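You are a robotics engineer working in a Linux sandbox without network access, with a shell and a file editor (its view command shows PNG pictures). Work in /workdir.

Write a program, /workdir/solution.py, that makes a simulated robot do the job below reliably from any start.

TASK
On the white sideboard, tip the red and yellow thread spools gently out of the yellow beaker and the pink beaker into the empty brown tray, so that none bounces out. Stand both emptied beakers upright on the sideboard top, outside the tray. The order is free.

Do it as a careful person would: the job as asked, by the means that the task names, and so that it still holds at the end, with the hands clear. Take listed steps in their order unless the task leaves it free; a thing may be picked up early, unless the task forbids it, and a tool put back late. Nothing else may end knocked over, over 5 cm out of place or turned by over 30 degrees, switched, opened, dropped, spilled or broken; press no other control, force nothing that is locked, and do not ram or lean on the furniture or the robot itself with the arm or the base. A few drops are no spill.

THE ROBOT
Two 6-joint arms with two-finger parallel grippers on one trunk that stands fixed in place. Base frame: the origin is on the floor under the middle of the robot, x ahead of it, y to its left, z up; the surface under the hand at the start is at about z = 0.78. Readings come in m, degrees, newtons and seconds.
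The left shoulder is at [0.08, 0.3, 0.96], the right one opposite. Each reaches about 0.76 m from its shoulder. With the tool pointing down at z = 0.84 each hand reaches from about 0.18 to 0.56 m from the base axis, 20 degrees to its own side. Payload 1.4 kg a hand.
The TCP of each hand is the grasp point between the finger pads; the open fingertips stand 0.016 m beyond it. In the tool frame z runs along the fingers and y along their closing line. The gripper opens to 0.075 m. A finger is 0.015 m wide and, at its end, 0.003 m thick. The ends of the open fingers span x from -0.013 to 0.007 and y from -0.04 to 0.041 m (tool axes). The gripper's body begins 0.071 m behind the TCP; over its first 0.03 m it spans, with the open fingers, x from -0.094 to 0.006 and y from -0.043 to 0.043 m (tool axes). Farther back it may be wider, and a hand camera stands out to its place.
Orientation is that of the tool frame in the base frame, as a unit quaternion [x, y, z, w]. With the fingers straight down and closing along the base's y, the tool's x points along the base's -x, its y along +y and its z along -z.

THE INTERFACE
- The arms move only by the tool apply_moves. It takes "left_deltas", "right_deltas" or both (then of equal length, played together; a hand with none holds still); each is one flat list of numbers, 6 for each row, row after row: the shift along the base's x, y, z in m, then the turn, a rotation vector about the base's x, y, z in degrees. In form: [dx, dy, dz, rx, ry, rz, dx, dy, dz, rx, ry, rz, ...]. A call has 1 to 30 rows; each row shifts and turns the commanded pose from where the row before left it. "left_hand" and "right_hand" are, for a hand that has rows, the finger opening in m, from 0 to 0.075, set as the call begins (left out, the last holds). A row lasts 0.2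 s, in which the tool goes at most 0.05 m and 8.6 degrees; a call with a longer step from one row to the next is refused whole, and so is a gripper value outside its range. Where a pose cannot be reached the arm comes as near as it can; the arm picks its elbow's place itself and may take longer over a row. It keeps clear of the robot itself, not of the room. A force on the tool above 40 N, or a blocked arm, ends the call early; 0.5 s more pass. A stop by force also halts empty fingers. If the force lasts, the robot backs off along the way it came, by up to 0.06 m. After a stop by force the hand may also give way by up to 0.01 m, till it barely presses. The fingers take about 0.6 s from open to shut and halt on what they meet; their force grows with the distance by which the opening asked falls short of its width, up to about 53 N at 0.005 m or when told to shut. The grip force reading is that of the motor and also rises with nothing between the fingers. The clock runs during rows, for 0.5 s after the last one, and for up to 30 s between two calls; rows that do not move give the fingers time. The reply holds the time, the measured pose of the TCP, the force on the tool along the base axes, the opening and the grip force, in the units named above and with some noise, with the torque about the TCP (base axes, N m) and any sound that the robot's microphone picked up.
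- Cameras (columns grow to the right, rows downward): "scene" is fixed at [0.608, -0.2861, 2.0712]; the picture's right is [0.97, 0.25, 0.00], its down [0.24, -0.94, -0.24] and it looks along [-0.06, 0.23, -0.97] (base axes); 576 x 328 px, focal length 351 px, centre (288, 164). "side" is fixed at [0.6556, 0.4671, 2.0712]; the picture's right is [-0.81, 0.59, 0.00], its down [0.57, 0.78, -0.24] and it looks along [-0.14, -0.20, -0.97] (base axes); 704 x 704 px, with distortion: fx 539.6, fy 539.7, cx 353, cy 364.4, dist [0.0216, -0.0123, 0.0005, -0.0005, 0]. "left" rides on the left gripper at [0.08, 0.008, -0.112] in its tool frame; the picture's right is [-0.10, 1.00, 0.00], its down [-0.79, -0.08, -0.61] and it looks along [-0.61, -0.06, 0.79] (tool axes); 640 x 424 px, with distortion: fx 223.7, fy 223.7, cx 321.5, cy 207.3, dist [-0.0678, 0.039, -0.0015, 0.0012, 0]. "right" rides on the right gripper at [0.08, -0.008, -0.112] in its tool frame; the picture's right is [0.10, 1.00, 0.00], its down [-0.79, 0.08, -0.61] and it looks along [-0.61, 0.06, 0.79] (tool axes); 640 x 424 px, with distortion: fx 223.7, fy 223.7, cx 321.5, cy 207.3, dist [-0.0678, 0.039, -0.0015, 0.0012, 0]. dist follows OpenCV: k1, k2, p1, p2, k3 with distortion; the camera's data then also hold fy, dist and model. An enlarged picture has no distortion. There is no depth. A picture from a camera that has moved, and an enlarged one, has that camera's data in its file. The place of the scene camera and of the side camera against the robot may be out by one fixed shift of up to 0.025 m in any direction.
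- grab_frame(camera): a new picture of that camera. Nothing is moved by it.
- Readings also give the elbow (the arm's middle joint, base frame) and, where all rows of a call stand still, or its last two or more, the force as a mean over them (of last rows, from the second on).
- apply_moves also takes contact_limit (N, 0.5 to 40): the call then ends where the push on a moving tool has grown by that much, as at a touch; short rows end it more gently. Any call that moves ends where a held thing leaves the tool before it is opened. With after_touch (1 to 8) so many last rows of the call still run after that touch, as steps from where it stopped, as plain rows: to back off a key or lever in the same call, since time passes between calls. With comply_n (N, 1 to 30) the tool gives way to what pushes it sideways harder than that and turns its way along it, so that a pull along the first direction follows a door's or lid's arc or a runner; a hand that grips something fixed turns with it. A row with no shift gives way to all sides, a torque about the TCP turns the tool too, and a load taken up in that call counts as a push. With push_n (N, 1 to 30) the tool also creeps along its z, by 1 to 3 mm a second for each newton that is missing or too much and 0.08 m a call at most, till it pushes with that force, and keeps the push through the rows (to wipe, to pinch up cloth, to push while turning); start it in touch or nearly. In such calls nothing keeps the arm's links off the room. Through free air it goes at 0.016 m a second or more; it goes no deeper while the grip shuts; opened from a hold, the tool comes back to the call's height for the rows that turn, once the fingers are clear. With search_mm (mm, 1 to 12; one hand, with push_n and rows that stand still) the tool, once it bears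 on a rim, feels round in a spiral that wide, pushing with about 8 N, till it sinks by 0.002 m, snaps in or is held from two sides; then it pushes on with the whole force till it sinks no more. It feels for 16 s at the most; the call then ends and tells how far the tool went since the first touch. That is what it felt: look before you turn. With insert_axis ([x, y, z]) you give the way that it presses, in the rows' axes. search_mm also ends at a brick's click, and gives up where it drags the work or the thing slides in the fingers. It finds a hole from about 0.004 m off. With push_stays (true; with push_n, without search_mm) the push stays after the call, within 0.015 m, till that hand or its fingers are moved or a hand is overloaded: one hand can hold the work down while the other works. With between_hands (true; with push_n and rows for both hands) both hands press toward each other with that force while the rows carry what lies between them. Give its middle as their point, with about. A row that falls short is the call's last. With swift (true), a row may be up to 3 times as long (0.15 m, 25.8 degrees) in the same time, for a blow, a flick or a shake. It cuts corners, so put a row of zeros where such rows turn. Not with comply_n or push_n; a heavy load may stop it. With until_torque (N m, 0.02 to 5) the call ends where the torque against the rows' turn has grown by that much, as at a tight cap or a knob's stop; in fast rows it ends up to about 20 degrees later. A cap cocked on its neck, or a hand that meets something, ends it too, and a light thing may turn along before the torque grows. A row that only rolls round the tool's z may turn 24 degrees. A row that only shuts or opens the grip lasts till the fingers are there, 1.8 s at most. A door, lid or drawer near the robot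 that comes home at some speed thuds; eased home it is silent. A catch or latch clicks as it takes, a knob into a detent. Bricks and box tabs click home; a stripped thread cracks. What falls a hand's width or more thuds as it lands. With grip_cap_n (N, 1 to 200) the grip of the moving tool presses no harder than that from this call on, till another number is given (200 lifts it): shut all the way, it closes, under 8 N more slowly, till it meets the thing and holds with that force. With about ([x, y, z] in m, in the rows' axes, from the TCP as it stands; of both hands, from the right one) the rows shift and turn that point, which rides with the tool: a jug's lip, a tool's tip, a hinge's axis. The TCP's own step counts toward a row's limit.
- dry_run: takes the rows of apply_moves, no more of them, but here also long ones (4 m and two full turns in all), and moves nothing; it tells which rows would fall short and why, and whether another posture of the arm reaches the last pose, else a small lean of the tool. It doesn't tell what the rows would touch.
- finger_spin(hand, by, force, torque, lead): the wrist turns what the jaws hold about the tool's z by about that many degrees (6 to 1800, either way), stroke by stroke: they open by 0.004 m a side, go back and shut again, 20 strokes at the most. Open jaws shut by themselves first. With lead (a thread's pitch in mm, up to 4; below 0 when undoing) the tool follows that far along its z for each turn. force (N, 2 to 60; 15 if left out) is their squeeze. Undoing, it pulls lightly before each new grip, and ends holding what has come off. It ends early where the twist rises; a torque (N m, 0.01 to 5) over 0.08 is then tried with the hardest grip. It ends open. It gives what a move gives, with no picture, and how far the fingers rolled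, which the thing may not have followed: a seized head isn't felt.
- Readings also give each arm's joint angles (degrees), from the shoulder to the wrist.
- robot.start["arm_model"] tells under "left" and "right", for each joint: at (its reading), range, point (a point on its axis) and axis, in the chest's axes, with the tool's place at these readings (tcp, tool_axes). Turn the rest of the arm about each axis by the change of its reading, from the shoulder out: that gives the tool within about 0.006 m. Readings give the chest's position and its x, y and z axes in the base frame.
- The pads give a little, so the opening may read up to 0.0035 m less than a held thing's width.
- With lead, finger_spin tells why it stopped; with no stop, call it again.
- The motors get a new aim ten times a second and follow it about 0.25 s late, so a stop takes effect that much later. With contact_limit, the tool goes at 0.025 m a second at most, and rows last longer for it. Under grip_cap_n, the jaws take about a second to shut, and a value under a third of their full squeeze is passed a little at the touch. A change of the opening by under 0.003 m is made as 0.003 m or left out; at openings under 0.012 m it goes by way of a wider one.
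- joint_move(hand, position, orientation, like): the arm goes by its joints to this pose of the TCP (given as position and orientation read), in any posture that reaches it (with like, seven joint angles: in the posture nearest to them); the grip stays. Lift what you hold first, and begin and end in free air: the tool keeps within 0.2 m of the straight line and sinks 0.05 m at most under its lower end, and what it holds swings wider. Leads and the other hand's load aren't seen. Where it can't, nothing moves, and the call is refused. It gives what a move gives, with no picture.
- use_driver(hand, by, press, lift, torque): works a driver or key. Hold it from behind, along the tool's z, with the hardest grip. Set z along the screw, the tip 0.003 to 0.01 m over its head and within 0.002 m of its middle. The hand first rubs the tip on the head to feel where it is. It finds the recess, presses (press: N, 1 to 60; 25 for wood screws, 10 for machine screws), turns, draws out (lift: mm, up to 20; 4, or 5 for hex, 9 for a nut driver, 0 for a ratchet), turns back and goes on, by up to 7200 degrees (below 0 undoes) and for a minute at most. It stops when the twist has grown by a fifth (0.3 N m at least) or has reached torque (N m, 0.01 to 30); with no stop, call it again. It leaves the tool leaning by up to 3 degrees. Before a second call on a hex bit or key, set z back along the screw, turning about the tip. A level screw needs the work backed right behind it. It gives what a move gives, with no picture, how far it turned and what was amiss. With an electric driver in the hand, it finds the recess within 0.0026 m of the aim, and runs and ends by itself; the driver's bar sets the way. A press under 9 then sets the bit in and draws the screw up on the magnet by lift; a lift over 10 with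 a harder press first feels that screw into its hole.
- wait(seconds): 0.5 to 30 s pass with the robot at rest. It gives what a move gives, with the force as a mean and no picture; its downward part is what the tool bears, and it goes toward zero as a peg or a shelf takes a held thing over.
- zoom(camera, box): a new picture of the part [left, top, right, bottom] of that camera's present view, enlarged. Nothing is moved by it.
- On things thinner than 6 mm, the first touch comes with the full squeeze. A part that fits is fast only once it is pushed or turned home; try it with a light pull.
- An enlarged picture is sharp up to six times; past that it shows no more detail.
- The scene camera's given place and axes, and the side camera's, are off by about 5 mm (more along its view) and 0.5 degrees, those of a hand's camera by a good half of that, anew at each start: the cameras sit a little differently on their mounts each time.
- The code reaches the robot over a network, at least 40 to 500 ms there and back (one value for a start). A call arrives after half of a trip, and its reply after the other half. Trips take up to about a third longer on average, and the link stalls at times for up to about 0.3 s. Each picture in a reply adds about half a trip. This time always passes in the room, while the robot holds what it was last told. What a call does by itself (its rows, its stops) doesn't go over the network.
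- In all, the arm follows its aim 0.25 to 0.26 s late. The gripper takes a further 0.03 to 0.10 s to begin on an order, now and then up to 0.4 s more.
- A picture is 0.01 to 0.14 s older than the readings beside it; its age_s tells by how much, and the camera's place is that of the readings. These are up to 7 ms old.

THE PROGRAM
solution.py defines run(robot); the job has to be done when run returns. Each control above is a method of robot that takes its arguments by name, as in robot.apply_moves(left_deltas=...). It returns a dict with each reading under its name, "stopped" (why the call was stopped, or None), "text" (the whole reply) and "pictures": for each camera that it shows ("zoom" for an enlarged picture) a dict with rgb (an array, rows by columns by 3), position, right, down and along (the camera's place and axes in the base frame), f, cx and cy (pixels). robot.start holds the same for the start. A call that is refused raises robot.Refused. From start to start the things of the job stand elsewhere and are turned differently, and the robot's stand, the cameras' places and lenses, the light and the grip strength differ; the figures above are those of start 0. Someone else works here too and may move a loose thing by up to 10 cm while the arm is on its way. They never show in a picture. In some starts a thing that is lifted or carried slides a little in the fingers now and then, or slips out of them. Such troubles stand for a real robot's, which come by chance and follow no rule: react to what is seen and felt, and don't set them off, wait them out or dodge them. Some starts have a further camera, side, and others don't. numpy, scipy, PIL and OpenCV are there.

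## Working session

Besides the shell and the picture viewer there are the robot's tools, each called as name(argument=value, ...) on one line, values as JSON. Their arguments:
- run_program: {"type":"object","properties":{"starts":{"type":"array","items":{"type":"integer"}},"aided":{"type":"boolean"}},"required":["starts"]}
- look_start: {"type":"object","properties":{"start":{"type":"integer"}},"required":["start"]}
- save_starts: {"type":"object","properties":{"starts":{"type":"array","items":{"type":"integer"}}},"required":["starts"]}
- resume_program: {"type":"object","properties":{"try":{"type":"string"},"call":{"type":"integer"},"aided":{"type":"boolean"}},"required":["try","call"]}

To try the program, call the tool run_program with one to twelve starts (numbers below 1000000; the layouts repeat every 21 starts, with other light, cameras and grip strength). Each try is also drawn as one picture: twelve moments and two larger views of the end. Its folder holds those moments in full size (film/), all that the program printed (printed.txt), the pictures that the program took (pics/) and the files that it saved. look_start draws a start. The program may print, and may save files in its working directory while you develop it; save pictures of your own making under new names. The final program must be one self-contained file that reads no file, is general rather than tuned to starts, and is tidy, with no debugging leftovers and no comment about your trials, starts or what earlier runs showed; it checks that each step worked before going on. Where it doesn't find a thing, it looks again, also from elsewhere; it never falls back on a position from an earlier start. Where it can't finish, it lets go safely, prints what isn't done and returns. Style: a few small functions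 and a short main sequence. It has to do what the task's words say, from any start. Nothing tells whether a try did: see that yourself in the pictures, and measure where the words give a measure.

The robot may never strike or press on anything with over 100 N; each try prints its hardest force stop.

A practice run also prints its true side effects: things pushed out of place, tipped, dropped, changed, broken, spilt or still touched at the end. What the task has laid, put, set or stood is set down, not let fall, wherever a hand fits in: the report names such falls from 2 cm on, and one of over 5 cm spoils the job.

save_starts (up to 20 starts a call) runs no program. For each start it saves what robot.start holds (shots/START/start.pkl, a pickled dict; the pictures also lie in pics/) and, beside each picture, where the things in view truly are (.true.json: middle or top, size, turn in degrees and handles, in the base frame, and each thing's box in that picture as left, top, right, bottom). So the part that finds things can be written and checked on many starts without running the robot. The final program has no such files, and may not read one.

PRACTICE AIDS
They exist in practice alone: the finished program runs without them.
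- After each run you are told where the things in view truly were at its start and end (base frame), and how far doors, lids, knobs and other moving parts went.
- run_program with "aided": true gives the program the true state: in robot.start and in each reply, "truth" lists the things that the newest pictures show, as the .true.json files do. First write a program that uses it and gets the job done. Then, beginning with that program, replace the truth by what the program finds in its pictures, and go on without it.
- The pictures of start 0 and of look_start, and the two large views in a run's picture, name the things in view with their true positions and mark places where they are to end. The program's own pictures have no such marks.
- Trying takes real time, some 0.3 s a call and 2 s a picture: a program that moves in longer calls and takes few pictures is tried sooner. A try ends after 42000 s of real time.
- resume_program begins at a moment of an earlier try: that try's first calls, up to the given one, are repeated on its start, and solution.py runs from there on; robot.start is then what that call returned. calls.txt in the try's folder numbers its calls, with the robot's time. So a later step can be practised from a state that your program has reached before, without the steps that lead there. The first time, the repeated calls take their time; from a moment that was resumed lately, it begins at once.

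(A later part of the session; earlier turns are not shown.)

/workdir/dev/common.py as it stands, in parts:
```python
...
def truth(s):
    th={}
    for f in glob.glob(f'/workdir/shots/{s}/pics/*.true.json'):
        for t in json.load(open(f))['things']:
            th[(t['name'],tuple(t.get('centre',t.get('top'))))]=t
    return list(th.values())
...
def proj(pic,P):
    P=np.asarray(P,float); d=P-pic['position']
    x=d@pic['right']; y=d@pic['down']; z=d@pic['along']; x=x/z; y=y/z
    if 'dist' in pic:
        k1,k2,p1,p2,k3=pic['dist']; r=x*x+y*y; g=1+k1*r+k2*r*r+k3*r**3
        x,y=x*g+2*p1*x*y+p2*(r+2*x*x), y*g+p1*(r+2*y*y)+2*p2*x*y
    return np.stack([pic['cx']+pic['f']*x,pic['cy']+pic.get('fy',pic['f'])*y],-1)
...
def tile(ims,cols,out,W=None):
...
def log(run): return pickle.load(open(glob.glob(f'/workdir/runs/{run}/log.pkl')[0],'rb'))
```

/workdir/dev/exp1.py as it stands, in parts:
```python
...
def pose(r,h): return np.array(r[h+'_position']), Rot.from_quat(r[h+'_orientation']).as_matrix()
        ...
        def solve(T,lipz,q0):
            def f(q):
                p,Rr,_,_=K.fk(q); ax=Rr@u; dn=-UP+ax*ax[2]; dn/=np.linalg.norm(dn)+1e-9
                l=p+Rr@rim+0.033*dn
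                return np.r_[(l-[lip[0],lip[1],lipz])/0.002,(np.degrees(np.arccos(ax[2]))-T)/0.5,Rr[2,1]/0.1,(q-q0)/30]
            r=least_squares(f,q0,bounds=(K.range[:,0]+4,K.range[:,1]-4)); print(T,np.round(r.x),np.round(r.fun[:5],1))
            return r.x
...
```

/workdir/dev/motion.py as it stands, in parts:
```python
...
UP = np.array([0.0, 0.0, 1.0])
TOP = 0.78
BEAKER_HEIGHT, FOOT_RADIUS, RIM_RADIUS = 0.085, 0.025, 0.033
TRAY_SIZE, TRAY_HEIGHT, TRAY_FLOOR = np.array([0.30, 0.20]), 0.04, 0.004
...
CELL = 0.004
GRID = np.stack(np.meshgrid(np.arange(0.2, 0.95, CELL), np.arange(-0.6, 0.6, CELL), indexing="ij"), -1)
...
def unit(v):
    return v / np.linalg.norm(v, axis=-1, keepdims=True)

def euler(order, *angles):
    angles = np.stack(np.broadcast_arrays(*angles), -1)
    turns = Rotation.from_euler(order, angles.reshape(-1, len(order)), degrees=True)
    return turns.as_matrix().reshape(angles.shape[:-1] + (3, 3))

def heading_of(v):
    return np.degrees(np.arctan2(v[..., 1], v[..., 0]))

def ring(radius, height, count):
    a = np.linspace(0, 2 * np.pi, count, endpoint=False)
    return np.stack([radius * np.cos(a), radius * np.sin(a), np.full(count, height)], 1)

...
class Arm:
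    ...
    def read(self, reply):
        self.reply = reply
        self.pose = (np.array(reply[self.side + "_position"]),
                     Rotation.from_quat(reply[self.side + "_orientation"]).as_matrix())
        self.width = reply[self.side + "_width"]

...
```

View /workdir/dev/t.png

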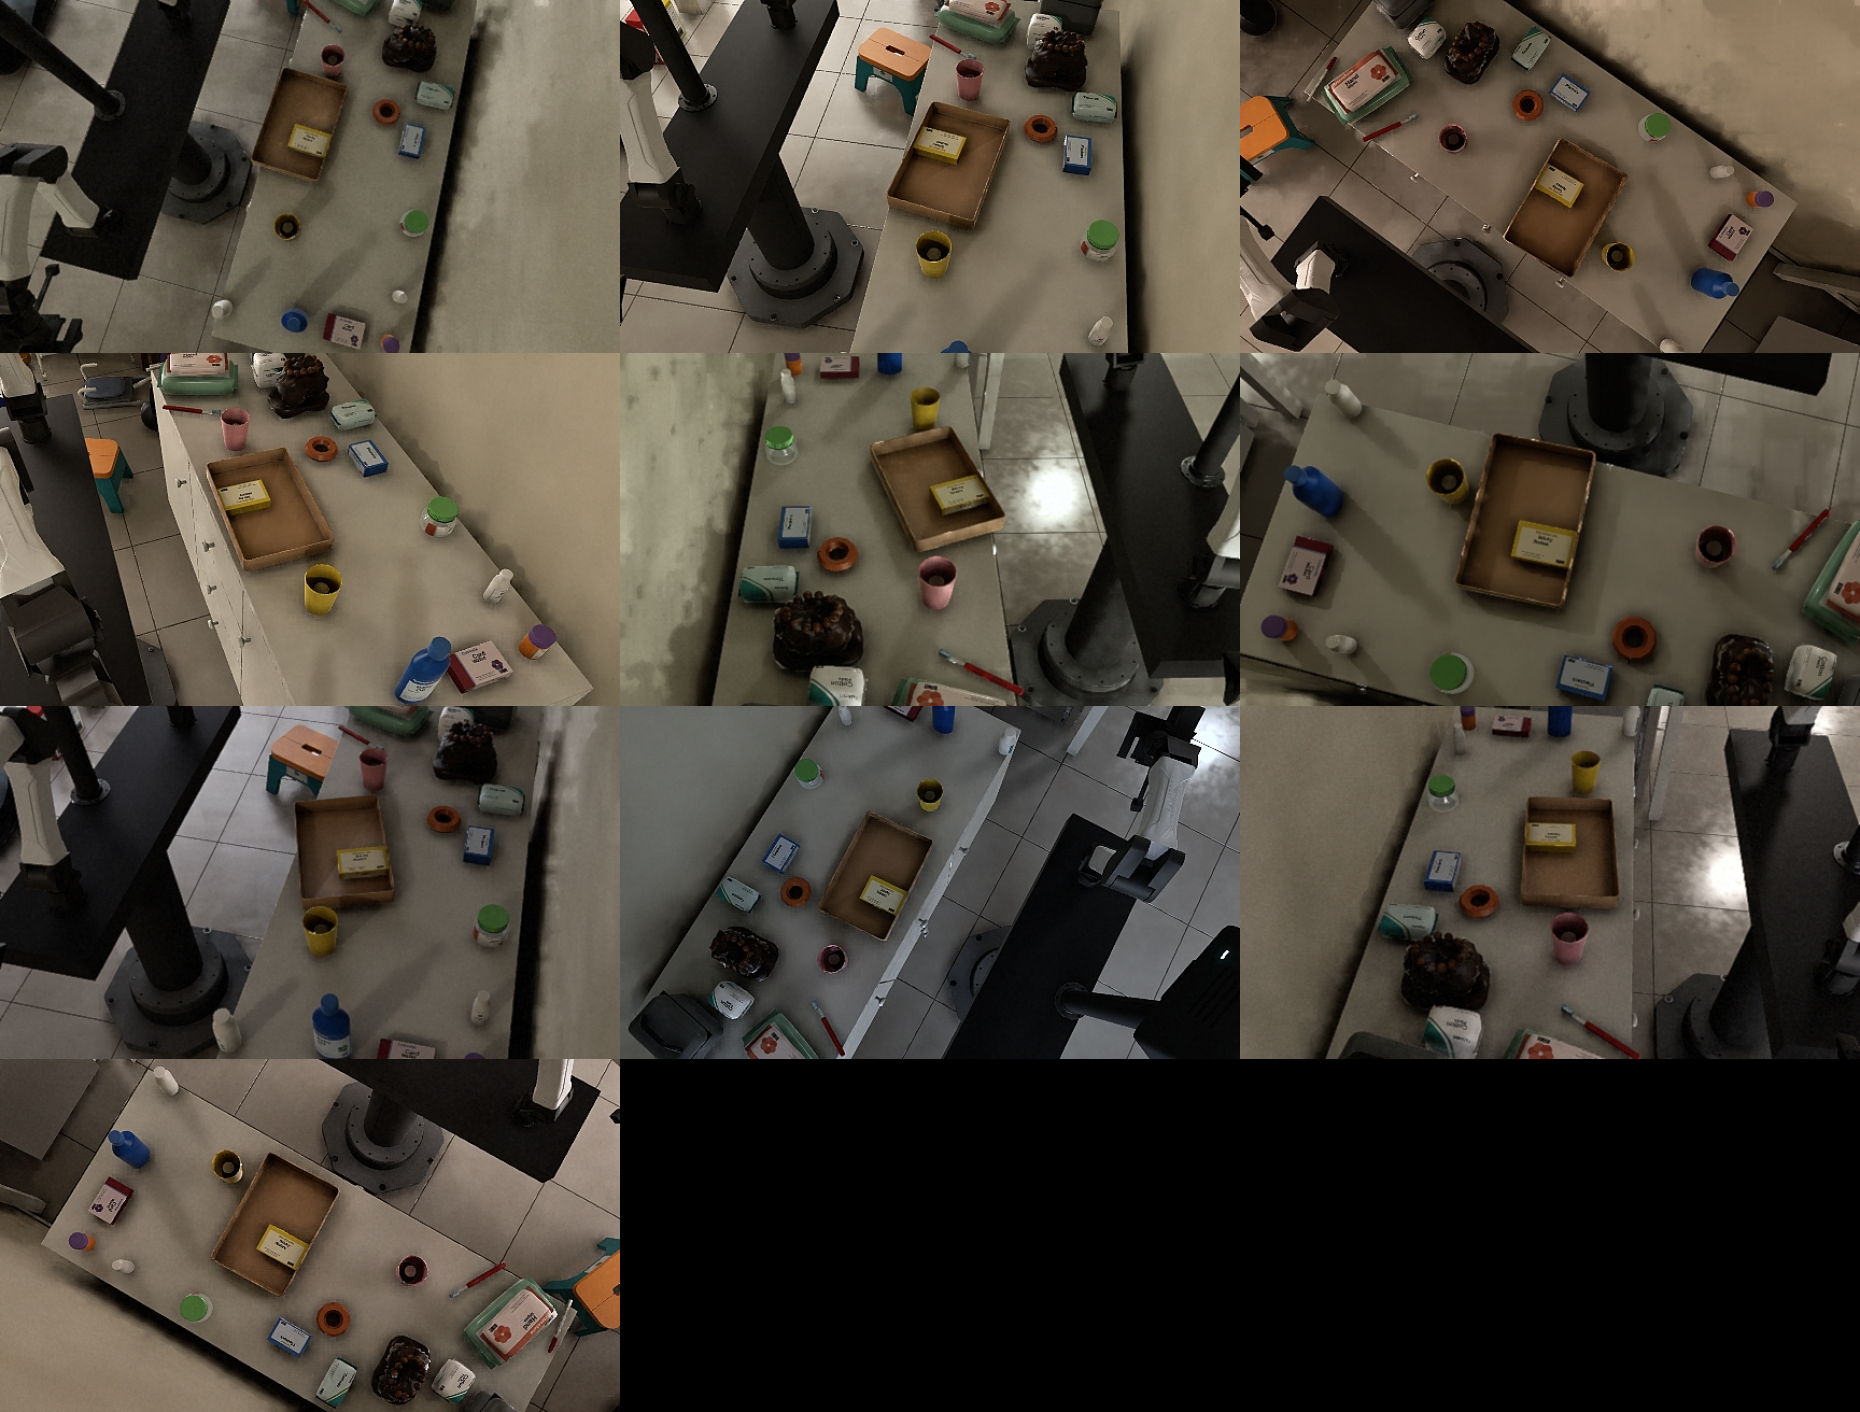

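```bash
cd /workdir/dev; cat > v1.py <<'E'
from common import *
import collections
names=collections.Counter()
for s in range(40):
    for t in truth(s): names[t['name']]+=1
print(names)
L=log('006_start3')
ims=[e['pic']['rgb'] for e in L if e['cam']=='right'][:12]+[e['pic']['rgb'] for e in L if e['tag'] in('tray','beaker')][:4]
tile(ims,4,'t.png',W=480)
E
python3 v1.py
```

```text
Counter({'plastic beaker': 80, 'thread spool': 79, 'catch-all tray': 40, 'sideboard top': 40, 'hand sanitiser bottle': 40, 'toothbrush': 40, 'baby oil bottle': 40, 'hand wipes pack': 40, 'baby wipes pack': 40, 'carved money toad': 40, 'cotton pads pack': 39, 'sticky notes pack': 38, 'tape roll': 36, 'ballpoint pen': 26, 'card wallet case': 15, 'sideboard far door': 6, 'sideboard top drawer': 1})
```

View /workdir/dev/t.png

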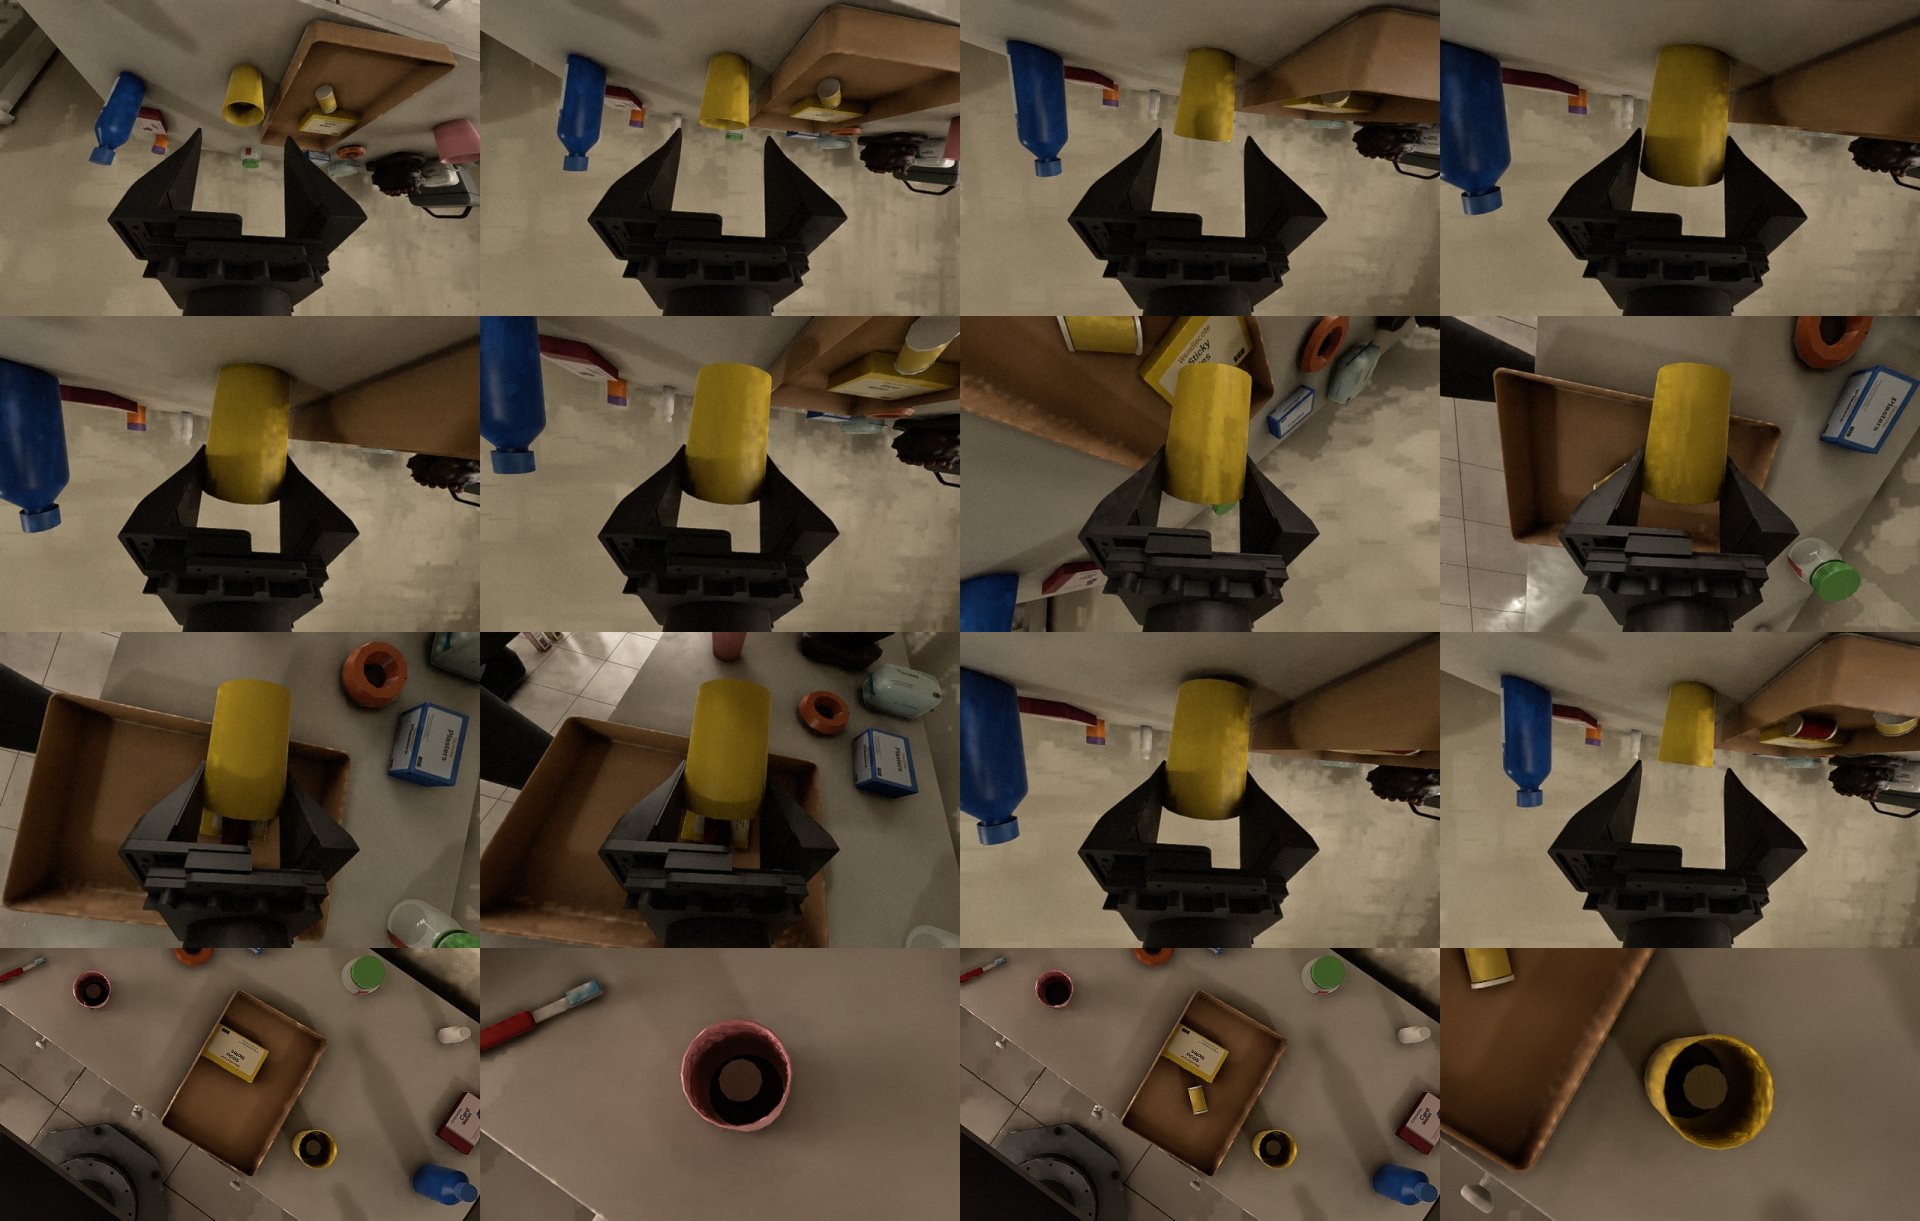

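```bash
cd /workdir/dev; cat > vision.py <<'E'
COLOURS = {"yellow": (66, 105, 0.3), "pink": (-70, 22, 0.13), "brown": (30, 66, 0.17), "red": (-15, 28, 0.45)}

class View:
    """An enlarged picture, with its colours measured against the white of the room."""
    def __init__(self, picture):
        self.picture = picture
        self.position = np.array(picture["position"])
        self.axes = np.array([picture["right"], picture["down"], picture["along"]])
        light = np.log(cv2.GaussianBlur(picture["rgb"].astype(np.float32), (0, 0), 0.7) + 6)
        chroma, value = light[..., :2] - light[..., 1:], light.max(-1)
        white = value > np.percentile(value, 60)
        neutral = np.median(chroma[white], 0)
        for _ in range(3):
            neutral = np.median(chroma[white & (np.linalg.norm(chroma - neutral, axis=-1) < 0.15)], 0)
        self.neutral = neutral
        self.chroma, self.value = chroma - neutral, value - np.median(value[white])

    def likeness(self, colour):
        low, high, least = COLOURS[colour]
        hue = np.arctan2(self.chroma[..., 1], self.chroma[..., 0])
        strength = np.linalg.norm(self.chroma, axis=-1)
        within = np.minimum(hue - np.radians(low), np.radians(high) - hue) * strength
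        return np.clip(0.5 + np.minimum(within / 0.08, (strength - least) / least), 0, 1).astype(np.float32)
E
cat > v1.py <<'E'
from common import *
exec(open('motion.py').read()); exec(open('vision.py').read())
import collections
print(collections.Counter((t['name'],tuple(t['size'])) for s in range(40) for t in truth(s) if any(k in t['name'] for k in('beaker','spool','tray','sticky'))))
ims=[]
for s,tags in ((0,(0,4,11)),(9,(0,4,26)),(15,(0,20,27)),(18,(0,6,33))):
    L=log(f'006_start{s}')
    for c in ('scene','left','right'): 
        n=np.array([View(e['pic']).neutral for e in L if e['cam']==c]); print(s,c,np.median(n,0).round(2),np.abs(n-np.median(n,0)).max(0).round(2))
    for i in tags:
        v=View(L[i]['pic'])
        m=v.likeness('yellow')[...,None]*[255,255,0]+v.likeness('pink')[...,None]*[255,0,255]+v.likeness('brown')[...,None]*[0,150,255]
        ims+=[np.clip(m*0.8+0.3*v.picture['rgb'].mean(-1,keepdims=True),0,255).astype(np.uint8)]
tile(ims,3,'t.png',W=560)
E
python3 v1.py
```

```text
Counter({('plastic beaker', (0.07, 0.067, 0.085)): 80, ('thread spool', (0.028, 0.028, 0.05)): 79, ('catch-all tray', (0.3, 0.2, 0.04)): 40, ('sticky notes pack', (0.11, 0.07, 0.022)): 38})
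0 scene [0.06 0.16] [0.01 0.02]
0 left [0.06 0.16] [0.01 0.04]
0 right [0.04 0.14] [0.01 0.04]
9 scene [0.04 0.17] [0.02 0.05]
9 left [0.09 0.21] [0.01 0.05]
9 right [0.11 0.23] [0.01 0.05]
15 scene [-0.01  0.01] [0.01 0.01]
15 left [0.04 0.14] [0.01 0.05]
15 right [0.06 0.12] [0.01 0.07]
18 scene [0.08 0.11] [0.01 0.02]
18 left [0.03 0.12] [0.02 0.08]
18 right [0.05 0.14] [0.01 0.07]
```

View /workdir/dev/t.png

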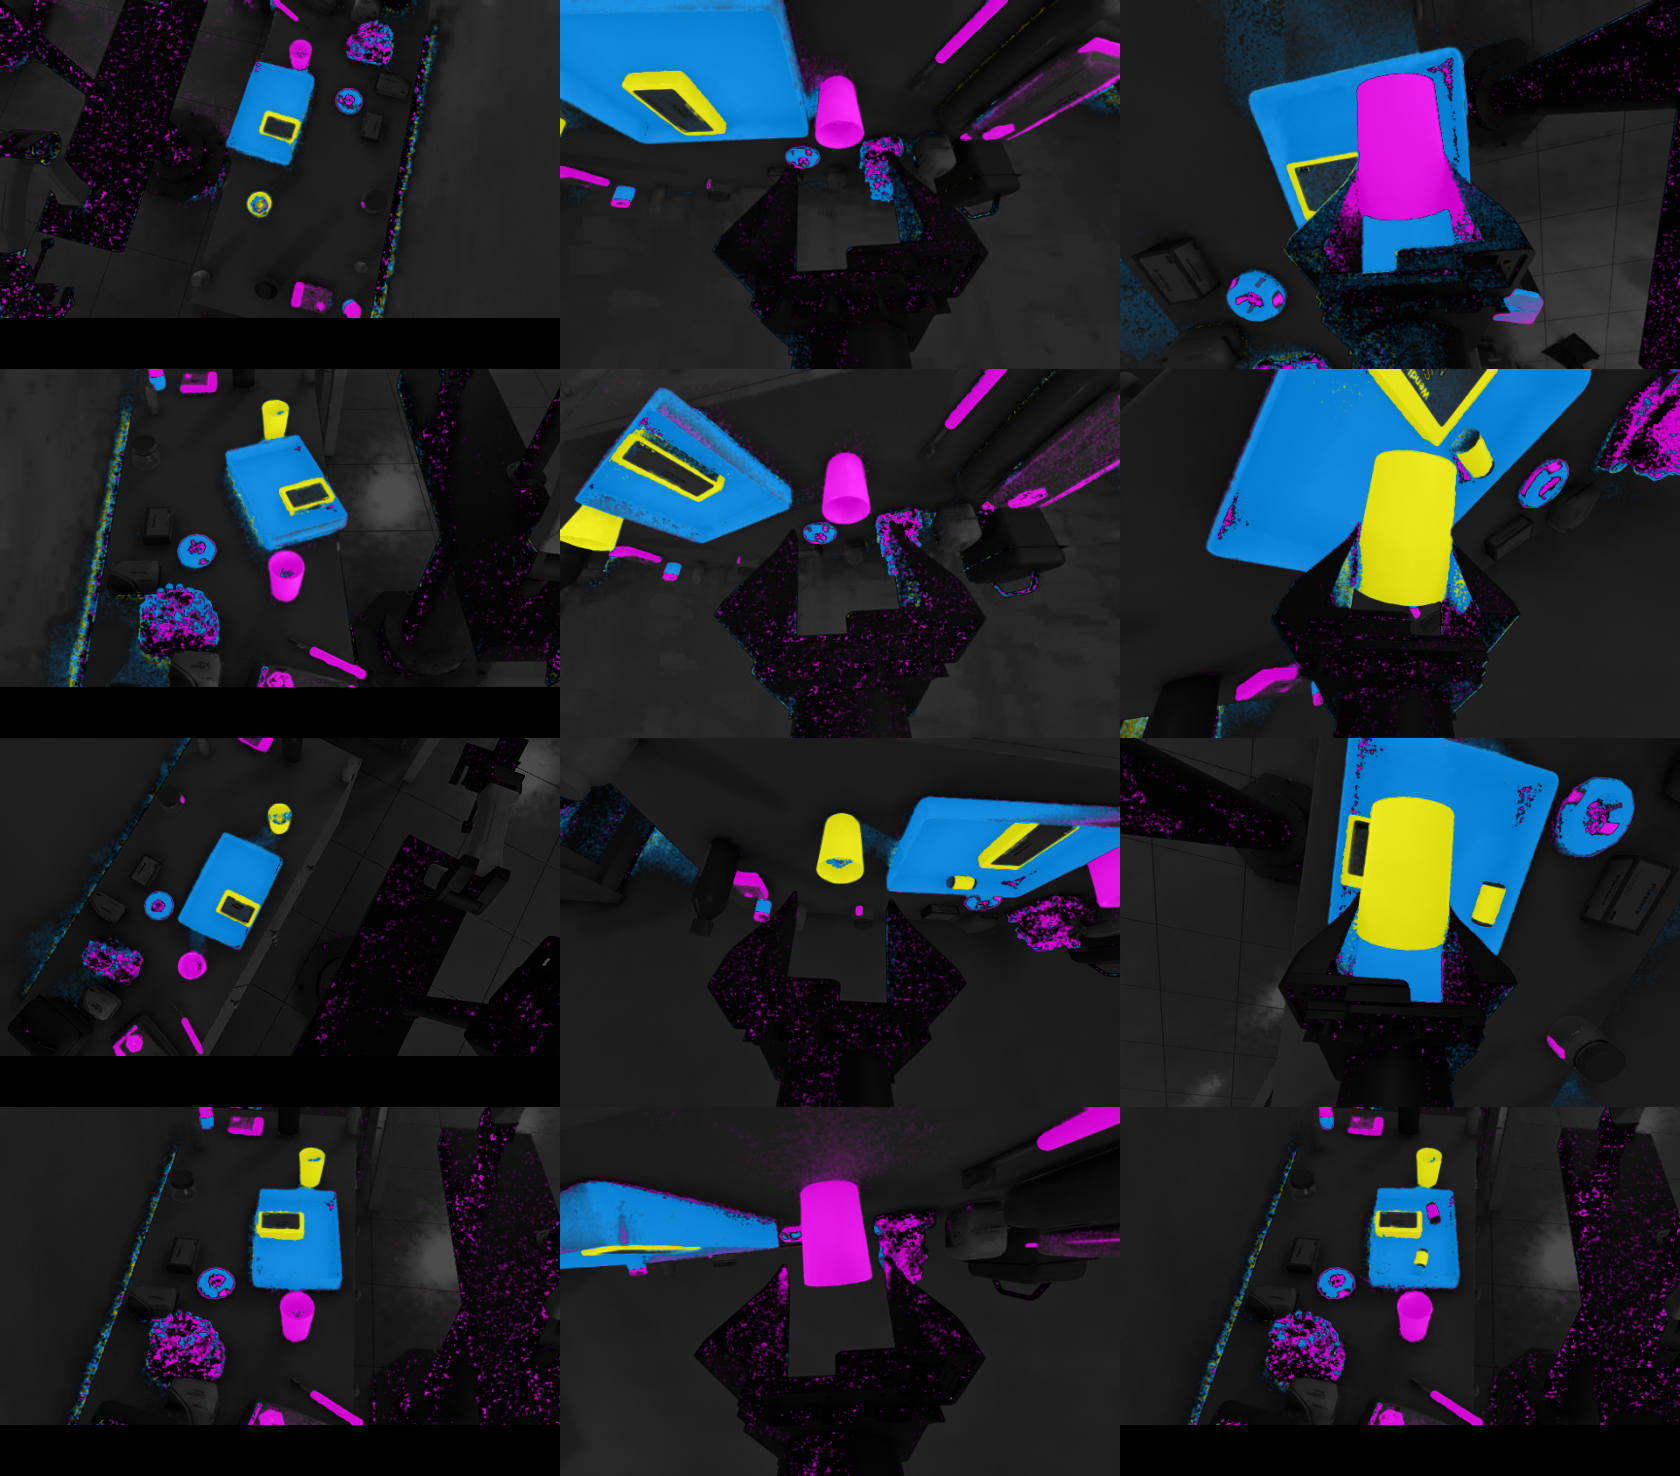

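```bash
cd /workdir/dev; cat > vision.py <<'E'
COLOURS = {"yellow": (66, 105, 0.3), "pink": (-70, 22, 0.13), "brown": (27, 66, 0.18), "red": (-15, 27, 0.4)}

def cone(foot, top, length):
    return np.vstack([ring(foot, -length / 2, 32), ring(top, length / 2, 32)])

def tray_shape():
    corner = ring(0.012, 0, 16) @ euler("Z", 11.25)
    edge = corner + np.sign(corner) * [*(TRAY_SIZE / 2 - 0.012), 0]
    return np.vstack([edge - UP * TRAY_HEIGHT / 2, edge + UP * TRAY_HEIGHT / 2])

class View:
    """An enlarged picture, with its colours measured against the white of the sideboard."""
    def __init__(self, picture):
        self.picture = picture
        self.position = np.array(picture["position"])
        self.axes = np.array([picture["right"], picture["down"], picture["along"]])
        self.light = np.log(cv2.GaussianBlur(picture["rgb"].astype(np.float32), (0, 0), 0.7) + 6)
        chroma, value = self.light[..., :2] - self.light[..., 1:], self.light.max(-1)
        top = self.at(np.dstack([chroma, value]), flat(TOP)).reshape(-1, 3)
        top = top[top[:, 2] > 0]
        if len(top) < 300:
            top = np.dstack([chroma, value]).reshape(-1, 3)
        top = top[top[:, 2] >= np.median(top[:, 2])]
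        white = np.median(top, 0)
        for _ in range(3):
            apart = np.linalg.norm(top[:, :2] - white[:2], axis=-1)
            white = np.median(top[apart <= np.median(apart)], 0)
        self.white = white
        self.chroma, self.value = chroma - white[:2], value - white[2]

    def pixels(self, points):
        local = (points - self.position) @ self.axes.T
        return local[..., :2] / np.maximum(local[..., 2:], 0.01) * self.picture["f"] + [self.picture["cx"], self.picture["cy"]]

    def at(self, image, points):
        return sample(image, self.pixels(points))

    def likeness(self, colour):
        low, high, least = COLOURS[colour]
        hue = np.arctan2(self.chroma[..., 1], self.chroma[..., 0])
        strength = np.linalg.norm(self.chroma, axis=-1)
        within = np.minimum(hue - np.radians(low), np.radians(high) - hue) * strength
        margin = np.min([within / 0.08, strength / least - 1, (self.value + 1.9) / 0.5], 0)
        return np.clip(0.5 + margin, 0, 1).astype(np.float32)

def flat(height):
    return np.dstack([GRID, np.full(GRID.shape[:2], height)])

def sample(image, pixels):
    return cv2.remap(image, np.clip(pixels, -9, 9999).astype(np.float32), None, cv2.INTER_LINEAR)

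def outline(view, points, count=96):
    """Points spread evenly along the outline that a convex body shows, and their outward normals in the picture."""
    pixels = view.pixels(points)
    hull = cv2.convexHull(pixels.astype(np.float32), returnPoints=False).ravel()
    sides = pixels[np.roll(hull, -1)] - pixels[hull]
    ends = np.r_[0, np.cumsum(np.linalg.norm(sides, axis=1))]
    side, part = np.divmod(np.interp((np.arange(count) + 0.5) / count * ends[-1], ends, np.arange(len(ends))), 1)
    side = side.astype(int)
    spots = points[hull[side]] * (1 - part[:, None]) + points[np.roll(hull, -1)[side]] * part[:, None]
    return spots, unit(sides[side, ::-1] * [1, -1])

def fit(view, likeness, shape, pose, leeway, reach):
    """Moves a body till its outline lies on the edges of its colour. leeway: likely shift (m) and turn (degrees) per axis."""
    (position, turn), moved = pose, np.zeros(6)
    scale = np.array(leeway, float) * [1, 1, 1, *[np.pi / 180] * 3]
    per_metre = view.picture["f"] / np.linalg.norm(position - view.position)
    blur = max(1.0, 0.0007 * per_metre)
    for width in np.geomspace(max(reach * per_metre, 3 * blur), 3 * blur, 8):
        spots, normals = outline(view, position + shape @ turn.T)
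        pixels = view.pixels(spots)
        steps = np.arange(-int(width / blur * 2) - 6, int(width / blur * 2) + 7) * blur / 2
        lines = pixels[:, None] + steps[:, None] * normals[:, None]
        seen = sample(np.ones_like(likeness), lines) > 0.99
        seen = ndimage.minimum_filter1d(seen, 5, axis=1)
        fall = ndimage.correlate1d(sample(likeness, lines), np.r_[[1] * 6, 0, [-1] * 6] / 6, axis=1)
        sharp = np.linalg.norm(np.gradient(sample(np.exp(view.light / 2), lines), axis=1), axis=-1)
        edge = np.maximum(fall, 0) * np.sqrt(sharp) * seen * np.exp(-0.5 * (steps / width) ** 2)
        best = edge.argmax(1)
        gap = steps[best]
        trust = np.clip(2 * fall[np.arange(len(best)), best] - 0.4, 0, 1) * (edge.max(1) > 0)
        weight = trust / (1 + (3 * gap / width) ** 2) / (3 * blur) ** 2
        motions = np.concatenate([np.broadcast_to(np.eye(3)[:, None], (3, *spots.shape)),
                                  np.cross(np.eye(3)[:, None], spots - position)])
        slope = (((view.pixels(spots + 1e-5 * motions) - pixels) * normals).sum(-1) / 1e-5).T * scale
        step = np.linalg.solve(slope.T * weight @ slope + np.eye(6), slope.T @ (weight * gap) - moved)
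        moved += step
        position, turn = position + (step * scale)[:3], Rotation.from_rotvec((step * scale)[3:]).as_matrix() @ turn
    support = trust * (np.abs(gap) <= 2 * blur)
    return (position, turn), support.sum() / max(seen[:, len(steps) // 2].sum(), 0.6 * len(support))
E
cat > v2.py <<'E'
from common import *
exec(open('motion.py').read()); exec(open('vision.py').read())
import time
S=(0,2,3,7,9,11,14,15,18,19)
data=[]
for s in S:
    for e in log(f'006_start{s}'):
        if e['tag'] in('look','pre','beaker'):
            pic=e['pic']; bs=[t for t in e['truth'] if 'beaker' in t['name']]
            t=min(bs,key=lambda t:np.linalg.norm(proj(pic,t['centre'])-np.array(pic['rgb'].shape[1::-1])/2))
            v=View(pic); data.append((s,e['tag'],v,v.likeness('pink' if t['centre'][1]>0 else 'yellow'),np.array(t['centre'])))
def resid(v,like,shape,pose):
    spots,n=outline(v,pose[0]+shape@pose[1].T); px=v.pixels(spots); st=np.arange(-12,12.1,.25)
    lines=px[:,None]+st[:,None]*n[:,None]; g=np.linalg.norm(np.gradient(sample(np.exp(v.light/2),lines),axis=1),axis=-1)*np.exp(-(st/4)**2)
    return np.minimum(np.abs(st[g.argmax(1)]),2).mean()
for rf,rr in ((.025,.033),(.024,.033),(.026,.033),(.025,.034),(.026,.034),(.027,.034),(.026,.035),(.027,.035),(.028,.035)):
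    sh=cone(rf,rr,.085); out={}
    for s,tag,v,like,c in data:
        t0=time.time(); pose,sc=fit(v,like,sh,(c,np.eye(3)),[.02,.02,.02,4,4,0],0.025)
        out.setdefault(tag,[]).append([sc,resid(v,like,sh,pose),(pose[0]-c)@unit(c-v.position)*1000,pose[1][:,2]@unit((c-v.position)*[1,1,0])*57.3,time.time()-t0])
    print(rf,rr,{k:np.mean(x,0).round(2).tolist() for k,x in out.items()})
E
python3 v2.py
```

```text
0.025 0.033 {'beaker': [0.89, 0.89, -45.15, 0.76, 0.02], 'look': [0.95, 0.66, -8.3, 0.62, 0.02], 'pre': [0.86, 0.68, -5.48, -1.73, 0.02]}
0.024 0.033 {'beaker': [0.88, 1.0, -48.98, 1.3, 0.02], 'look': [0.93, 0.7, -10.22, 0.44, 0.02], 'pre': [0.83, 0.83, -6.77, -1.55, 0.02]}
0.026 0.033 {'beaker': [0.9, 0.8, -39.59, 0.31, 0.02], 'look': [0.96, 0.61, -6.05, 0.46, 0.02], 'pre': [0.89, 0.57, -3.98, -1.95, 0.02]}
0.025 0.034 {'beaker': [0.9, 0.88, -30.95, 0.82, 0.03], 'look': [0.96, 0.57, -6.65, 0.87, 0.03], 'pre': [0.88, 0.6, -3.2, -0.19, 0.03]}
0.026 0.034 {'beaker': [0.9, 0.79, -26.45, 0.21, 0.02], 'look': [0.96, 0.51, -4.49, 0.55, 0.02], 'pre': [0.89, 0.5, -2.08, -0.37, 0.03]}
0.027 0.034 {'beaker': [0.91, 0.73, -21.12, -0.35, 0.02], 'look': [0.96, 0.49, -2.05, -0.09, 0.02], 'pre': [0.89, 0.49, -0.76, -1.08, 0.02]}
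0.026 0.035 {'beaker': [0.91, 0.87, -8.33, 0.81, 0.02], 'look': [0.96, 0.47, -2.95, 0.96, 0.03], 'pre': [0.89, 0.46, -0.15, 1.16, 0.03]}
0.027 0.035 {'beaker': [0.91, 0.82, -3.31, 0.19, 0.02], 'look': [0.96, 0.43, -0.47, 0.21, 0.02], 'pre': [0.9, 0.49, 1.14, 0.47, 0.03]}
0.028 0.035 {'beaker': [0.94, 0.83, 1.73, -0.49, 0.02], 'look': [0.96, 0.46, 2.04, -0.61, 0.02], 'pre': [0.89, 0.61, 2.25, -0.61, 0.02]}
```

```bash
cd /workdir/dev; sed -i 's/0.085, 0.025, 0.033/0.085, 0.027, 0.0345/' motion.py; cat >> vision.py <<'E'

BEAKER = cone(FOOT_RADIUS, RIM_RADIUS, BEAKER_HEIGHT)
SPOOL = cone(0.014, 0.014, 0.05)
TRAY = tray_shape()
LYING = 90 - np.degrees(np.arctan2(RIM_RADIUS - FOOT_RADIUS, BEAKER_HEIGHT))

def patches(view, likeness, height, size, region):
    """The middles of the strongest patches of a colour, taken to lie at that height."""
    smooth = ndimage.gaussian_filter(view.at(likeness, flat(height)) * region, size / CELL)
    peaks = (smooth == ndimage.maximum_filter(smooth, int(3 * size / CELL))) & (smooth > 0.25)
    return GRID[peaks][np.argsort(-smooth[peaks])[:4]]

def resting(shape, place, turn, floor=TOP):
    return np.r_[place, floor - (shape @ turn.T)[:, 2].min()], turn

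def mask(view, points):
    inside = np.zeros(view.value.shape, np.uint8)
    hull = cv2.convexHull(np.clip(view.pixels(points), -3000, 3000).round().astype(np.int32))
    return cv2.fillConvexPoly(inside, hull, 1) > 0

def mouth_agrees(view, pose):
    """How well the dark part of a beaker's picture matches the mouth that this pose would show: -1 to 1."""
    points = pose[0] + BEAKER @ pose[1].T
    body = ndimage.binary_erosion(mask(view, points), iterations=2)
    if body.sum() < 20:
        return 0
    mouth = mask(view, points[32:])[body] & ((view.position - points[32]) @ pose[1][:, 2] > 0)
    dark = view.value[body] < np.percentile(view.value[body], 90) - 0.8
    return (2.0 * mouth - 1) @ dark / max(dark.sum(), 0.1 * len(dark))

def find_beaker(view, colour, region):
    likeness, found = view.likeness(colour), []
    for place in patches(view, likeness, TOP + 0.04, 0.02, region):
        guesses = [(np.eye(3), 0)] + [(euler("ZY", heading, LYING), 20) for heading in range(0, 360, 45)]
        for turn, yaw in guesses:
            pose, support = fit(view, likeness, BEAKER, resting(BEAKER, place, turn), [0.03, 0.03, 0.003, 0.5, 0.5, yaw], 0.025)
            found.append((support + 0.15 * mouth_agrees(view, pose), pose, support))
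    return sorted(found, key=lambda f: -f[0])

def find_tray(view):
    likeness, found = view.likeness("brown"), []
    for place in patches(view, likeness, TOP + 0.02, 0.06, 1):
        for heading in range(0, 180, 30):
            pose, support = fit(view, likeness, TRAY, resting(TRAY, place, euler("Z", heading)), [0.05, 0.05, 0.01, 0.5, 0.5, 30], 0.06)
            found.append((support, pose))
    return sorted(found, key=lambda f: -f[0])
E
cat > v3.py <<'E'
from common import *
exec(open('motion.py').read()); exec(open('vision.py').read())
import time
S=(0,2,3,7,9,11,14,15,18,19)
for s in S:
    L=log(f'006_start{s}')
    for e in L:
        if (e['tag']=='area' and e is L[0]) or e['tag'] in('high','trouble'):
            t0=time.time(); v=View(e['pic']); out=f"{s} {e['cam']:5s}"
            tr=[t for t in L[0]['truth']+e['truth'] if 'tray' in t['name']][-1]
            f=find_tray(v)
            if f: sc,(p,R)=f[0]; out+=f" tray {sc:.2f} {((p-tr['centre'])*1000).round().astype(int)} {(heading_of(R[:,0])-tr['yaw']+90)%180-90:.1f}"
            region=(GRID[...,0]>0.3)&(GRID[...,0]<0.75)&(np.abs(GRID[...,1])<0.48)
            for col,sg in (('pink',1),('yellow',-1)):
                if e['cam']!='scene' and (e['cam']=='left')!=(sg>0): continue
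                t=max([t for t in L[0]['truth']+e['truth'] if 'beaker' in t['name']][::-1],key=lambda t:np.sign(sg*t['centre'][1]))
                f=find_beaker(v,col,region)
                if not f: out+=' none'; continue
                sc,(p,R),su=f[0]; up=R[2,2]>.7
                other=max([g[0] for g in f if np.linalg.norm(g[1][0]-p)>0.06],default=0); alt=max([g[0] for g in f if np.linalg.norm(g[1][0]-p)<0.06 and (g[1][1][2,2]>.7)!=up],default=0)
                out+=f" | {col[0]} {'up' if up else 'LY'} {sc:.2f} alt {alt:.2f} oth {other:.2f} {((p-t['centre'])*1000).round().astype(int)}"
            print(out,round(time.time()-t0,1))
E
python3 v3.py
```

```text
0 scene tray 0.85 [-6  7  2] -0.3 | p up 1.13 alt 0.76 oth 0.60 [-7  9  0] | y up 0.97 alt 0.35 oth 0.64 [-7  4 -1] 1.1
0 left  tray 0.39 [ 4 -3 -1] -9.1 | p up 1.04 alt 0.42 oth 0.42 [-4 -8  0] 1.0
0 right tray 0.68 [37 -6  4] -4.2 | y up 1.15 alt 0.58 oth 0.41 [ 5 -7  1] 1.1
2 scene tray 0.80 [-14  -4   7] 0.4 | p up 1.13 alt 0.83 oth 0.36 [-15   7  -1] | y up 1.07 alt 0.59 oth 0.47 [-13   0   0] 1.0
2 left  tray 0.74 [  6 -14 -12] 2.3 | p up 1.10 alt 0.60 oth 0.30 [-12   3  -3] 0.6
2 right tray 0.62 [ 18  -6 -24] -5.0 | y up 1.14 alt 0.63 oth 0.29 [-12  -7  -6] 1.0
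3 scene tray 0.68 [  9 -12   0] 0.1 | p up 1.11 alt 0.48 oth 0.65 [ 9 -7  0] | y up 0.74 alt 0.30 oth 0.55 [  8 -12   0] 1.5
3 left  tray 0.47 [  86 -119    0] -0.2 | p up 1.02 alt 0.44 oth 0.49 [ 7 -9  4] 0.8
3 right tray 0.52 [-14   5   2] -1.5 | y up 0.99 alt 0.53 oth 0.40 [-8  4  0] 0.8
7 scene tray 0.84 [ 3  9 10] -0.0 | p up 1.14 alt 0.84 oth 0.28 [ 5 28  0] | y up 1.10 alt 0.79 oth 0.51 [ 5 10  0] 1.1
7 left  tray 0.43 [-11   5 -38] -0.8 | p up 1.06 alt 0.54 oth 0.37 [-28  16  -7] 1.0
7 left  tray 0.23 [401 343  10] -73.0 | p LY 0.53 alt 0.12 oth 0.36 [-58  22  -1] 1.2
7 side  tray 0.69 [ 0 -3 -1] 0.1 | y up 1.10 alt 0.36 oth 0.49 [-2 -2  0] 0.9
9 scene tray 0.69 [ 11 -24   0] -0.1 | p up 1.12 alt 0.82 oth 0.57 [  8 -20   0] | y up 1.04 alt 0.84 oth 0.81 [ 12 -27  -1] 1.2
9 left  tray 0.57 [ 24 -41  -7] -0.5 | p up 1.10 alt 0.48 oth 0.41 [7 1 3] 0.9
9 right tray 0.53 [116  -2 -32] 89.5 | y up 1.01 alt 0.47 oth 0.54 [18  9  4] 1.2
11 scene tray 0.60 [  3 -11   0] -0.2 | p up 1.14 alt 0.38 oth 0.49 [  3 -12   0] | y up 1.08 alt 0.50 oth 0.54 [  2 -13  -1] 0.9
11 left  tray 0.80 [ 5  6 23] -4.3 | p up 0.84 alt 0.40 oth 0.49 [23 -2  4] 0.9
11 right tray 0.70 [-1  0  0] -0.3 | y up 1.08 alt 0.55 oth 0.45 [-6 -2  3] 0.8
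14 scene tray 0.81 [ 7 23  1] -0.1 | p up 1.09 alt 0.80 oth 0.56 [ 6 31  0] | y up 1.13 alt 0.83 oth 0.76 [ 6 19  0] 1.3
14 left  tray 0.59 [-11  -5 -21] -0.8 | p up 1.08 alt 0.58 oth 0.22 [-17   1  -6] 0.8
14 right tray 0.80 [-16  14 -35] 2.2 | y up 1.13 alt 0.63 oth 0.49 [-23  -4  -7] 1.0
15 scene tray 0.90 [ 8  2 -5] 0.1 | p up 1.06 alt 0.45 oth 0.57 [3 3 0] | y up 0.99 alt 0.41 oth 0.56 [ 7  1 -1] 1.0
15 left  tray 0.88 [ 0 -4 -2] -1.8 | p up 1.06 alt 0.45 oth 0.46 [-1  0  4] 0.8
15 right tray 0.85 [ 12   3 -19] 0.8 | y up 1.14 alt 0.64 oth 0.28 [-2 -1 -5] 0.9
18 scene tray 0.89 [12  8 -1] 0.5 | p up 1.14 alt 0.84 oth 0.52 [10  8  0] | y up 1.11 alt 0.83 oth 0.35 [12 10 -1] 1.1
18 left  tray 0.87 [  2 -11  11] 0.6 | p up 1.15 alt 0.50 oth 0.43 [  2 -10   4] 0.8
18 right tray 0.63 [16  0 -7] -0.6 | y up 1.14 alt 0.58 oth 0.67 [ 3 -3  2] 1.0
19 scene tray 0.76 [-6  0 -4] 1.2 | p up 1.08 alt 0.45 oth 0.57 [-8  1 -1] | y up 0.80 alt 0.38 oth 0.55 [-7  2 -1] 0.9
19 left  tray 0.92 [  9  -6 -16] 3.4 | p up 1.14 alt 0.60 oth 0.28 [-10   1  -4] 0.6
19 right tray 0.88 [8 2 4] -0.8 | y up 1.03 alt 0.55 oth 0.41 [1 1 1] 0.8
```

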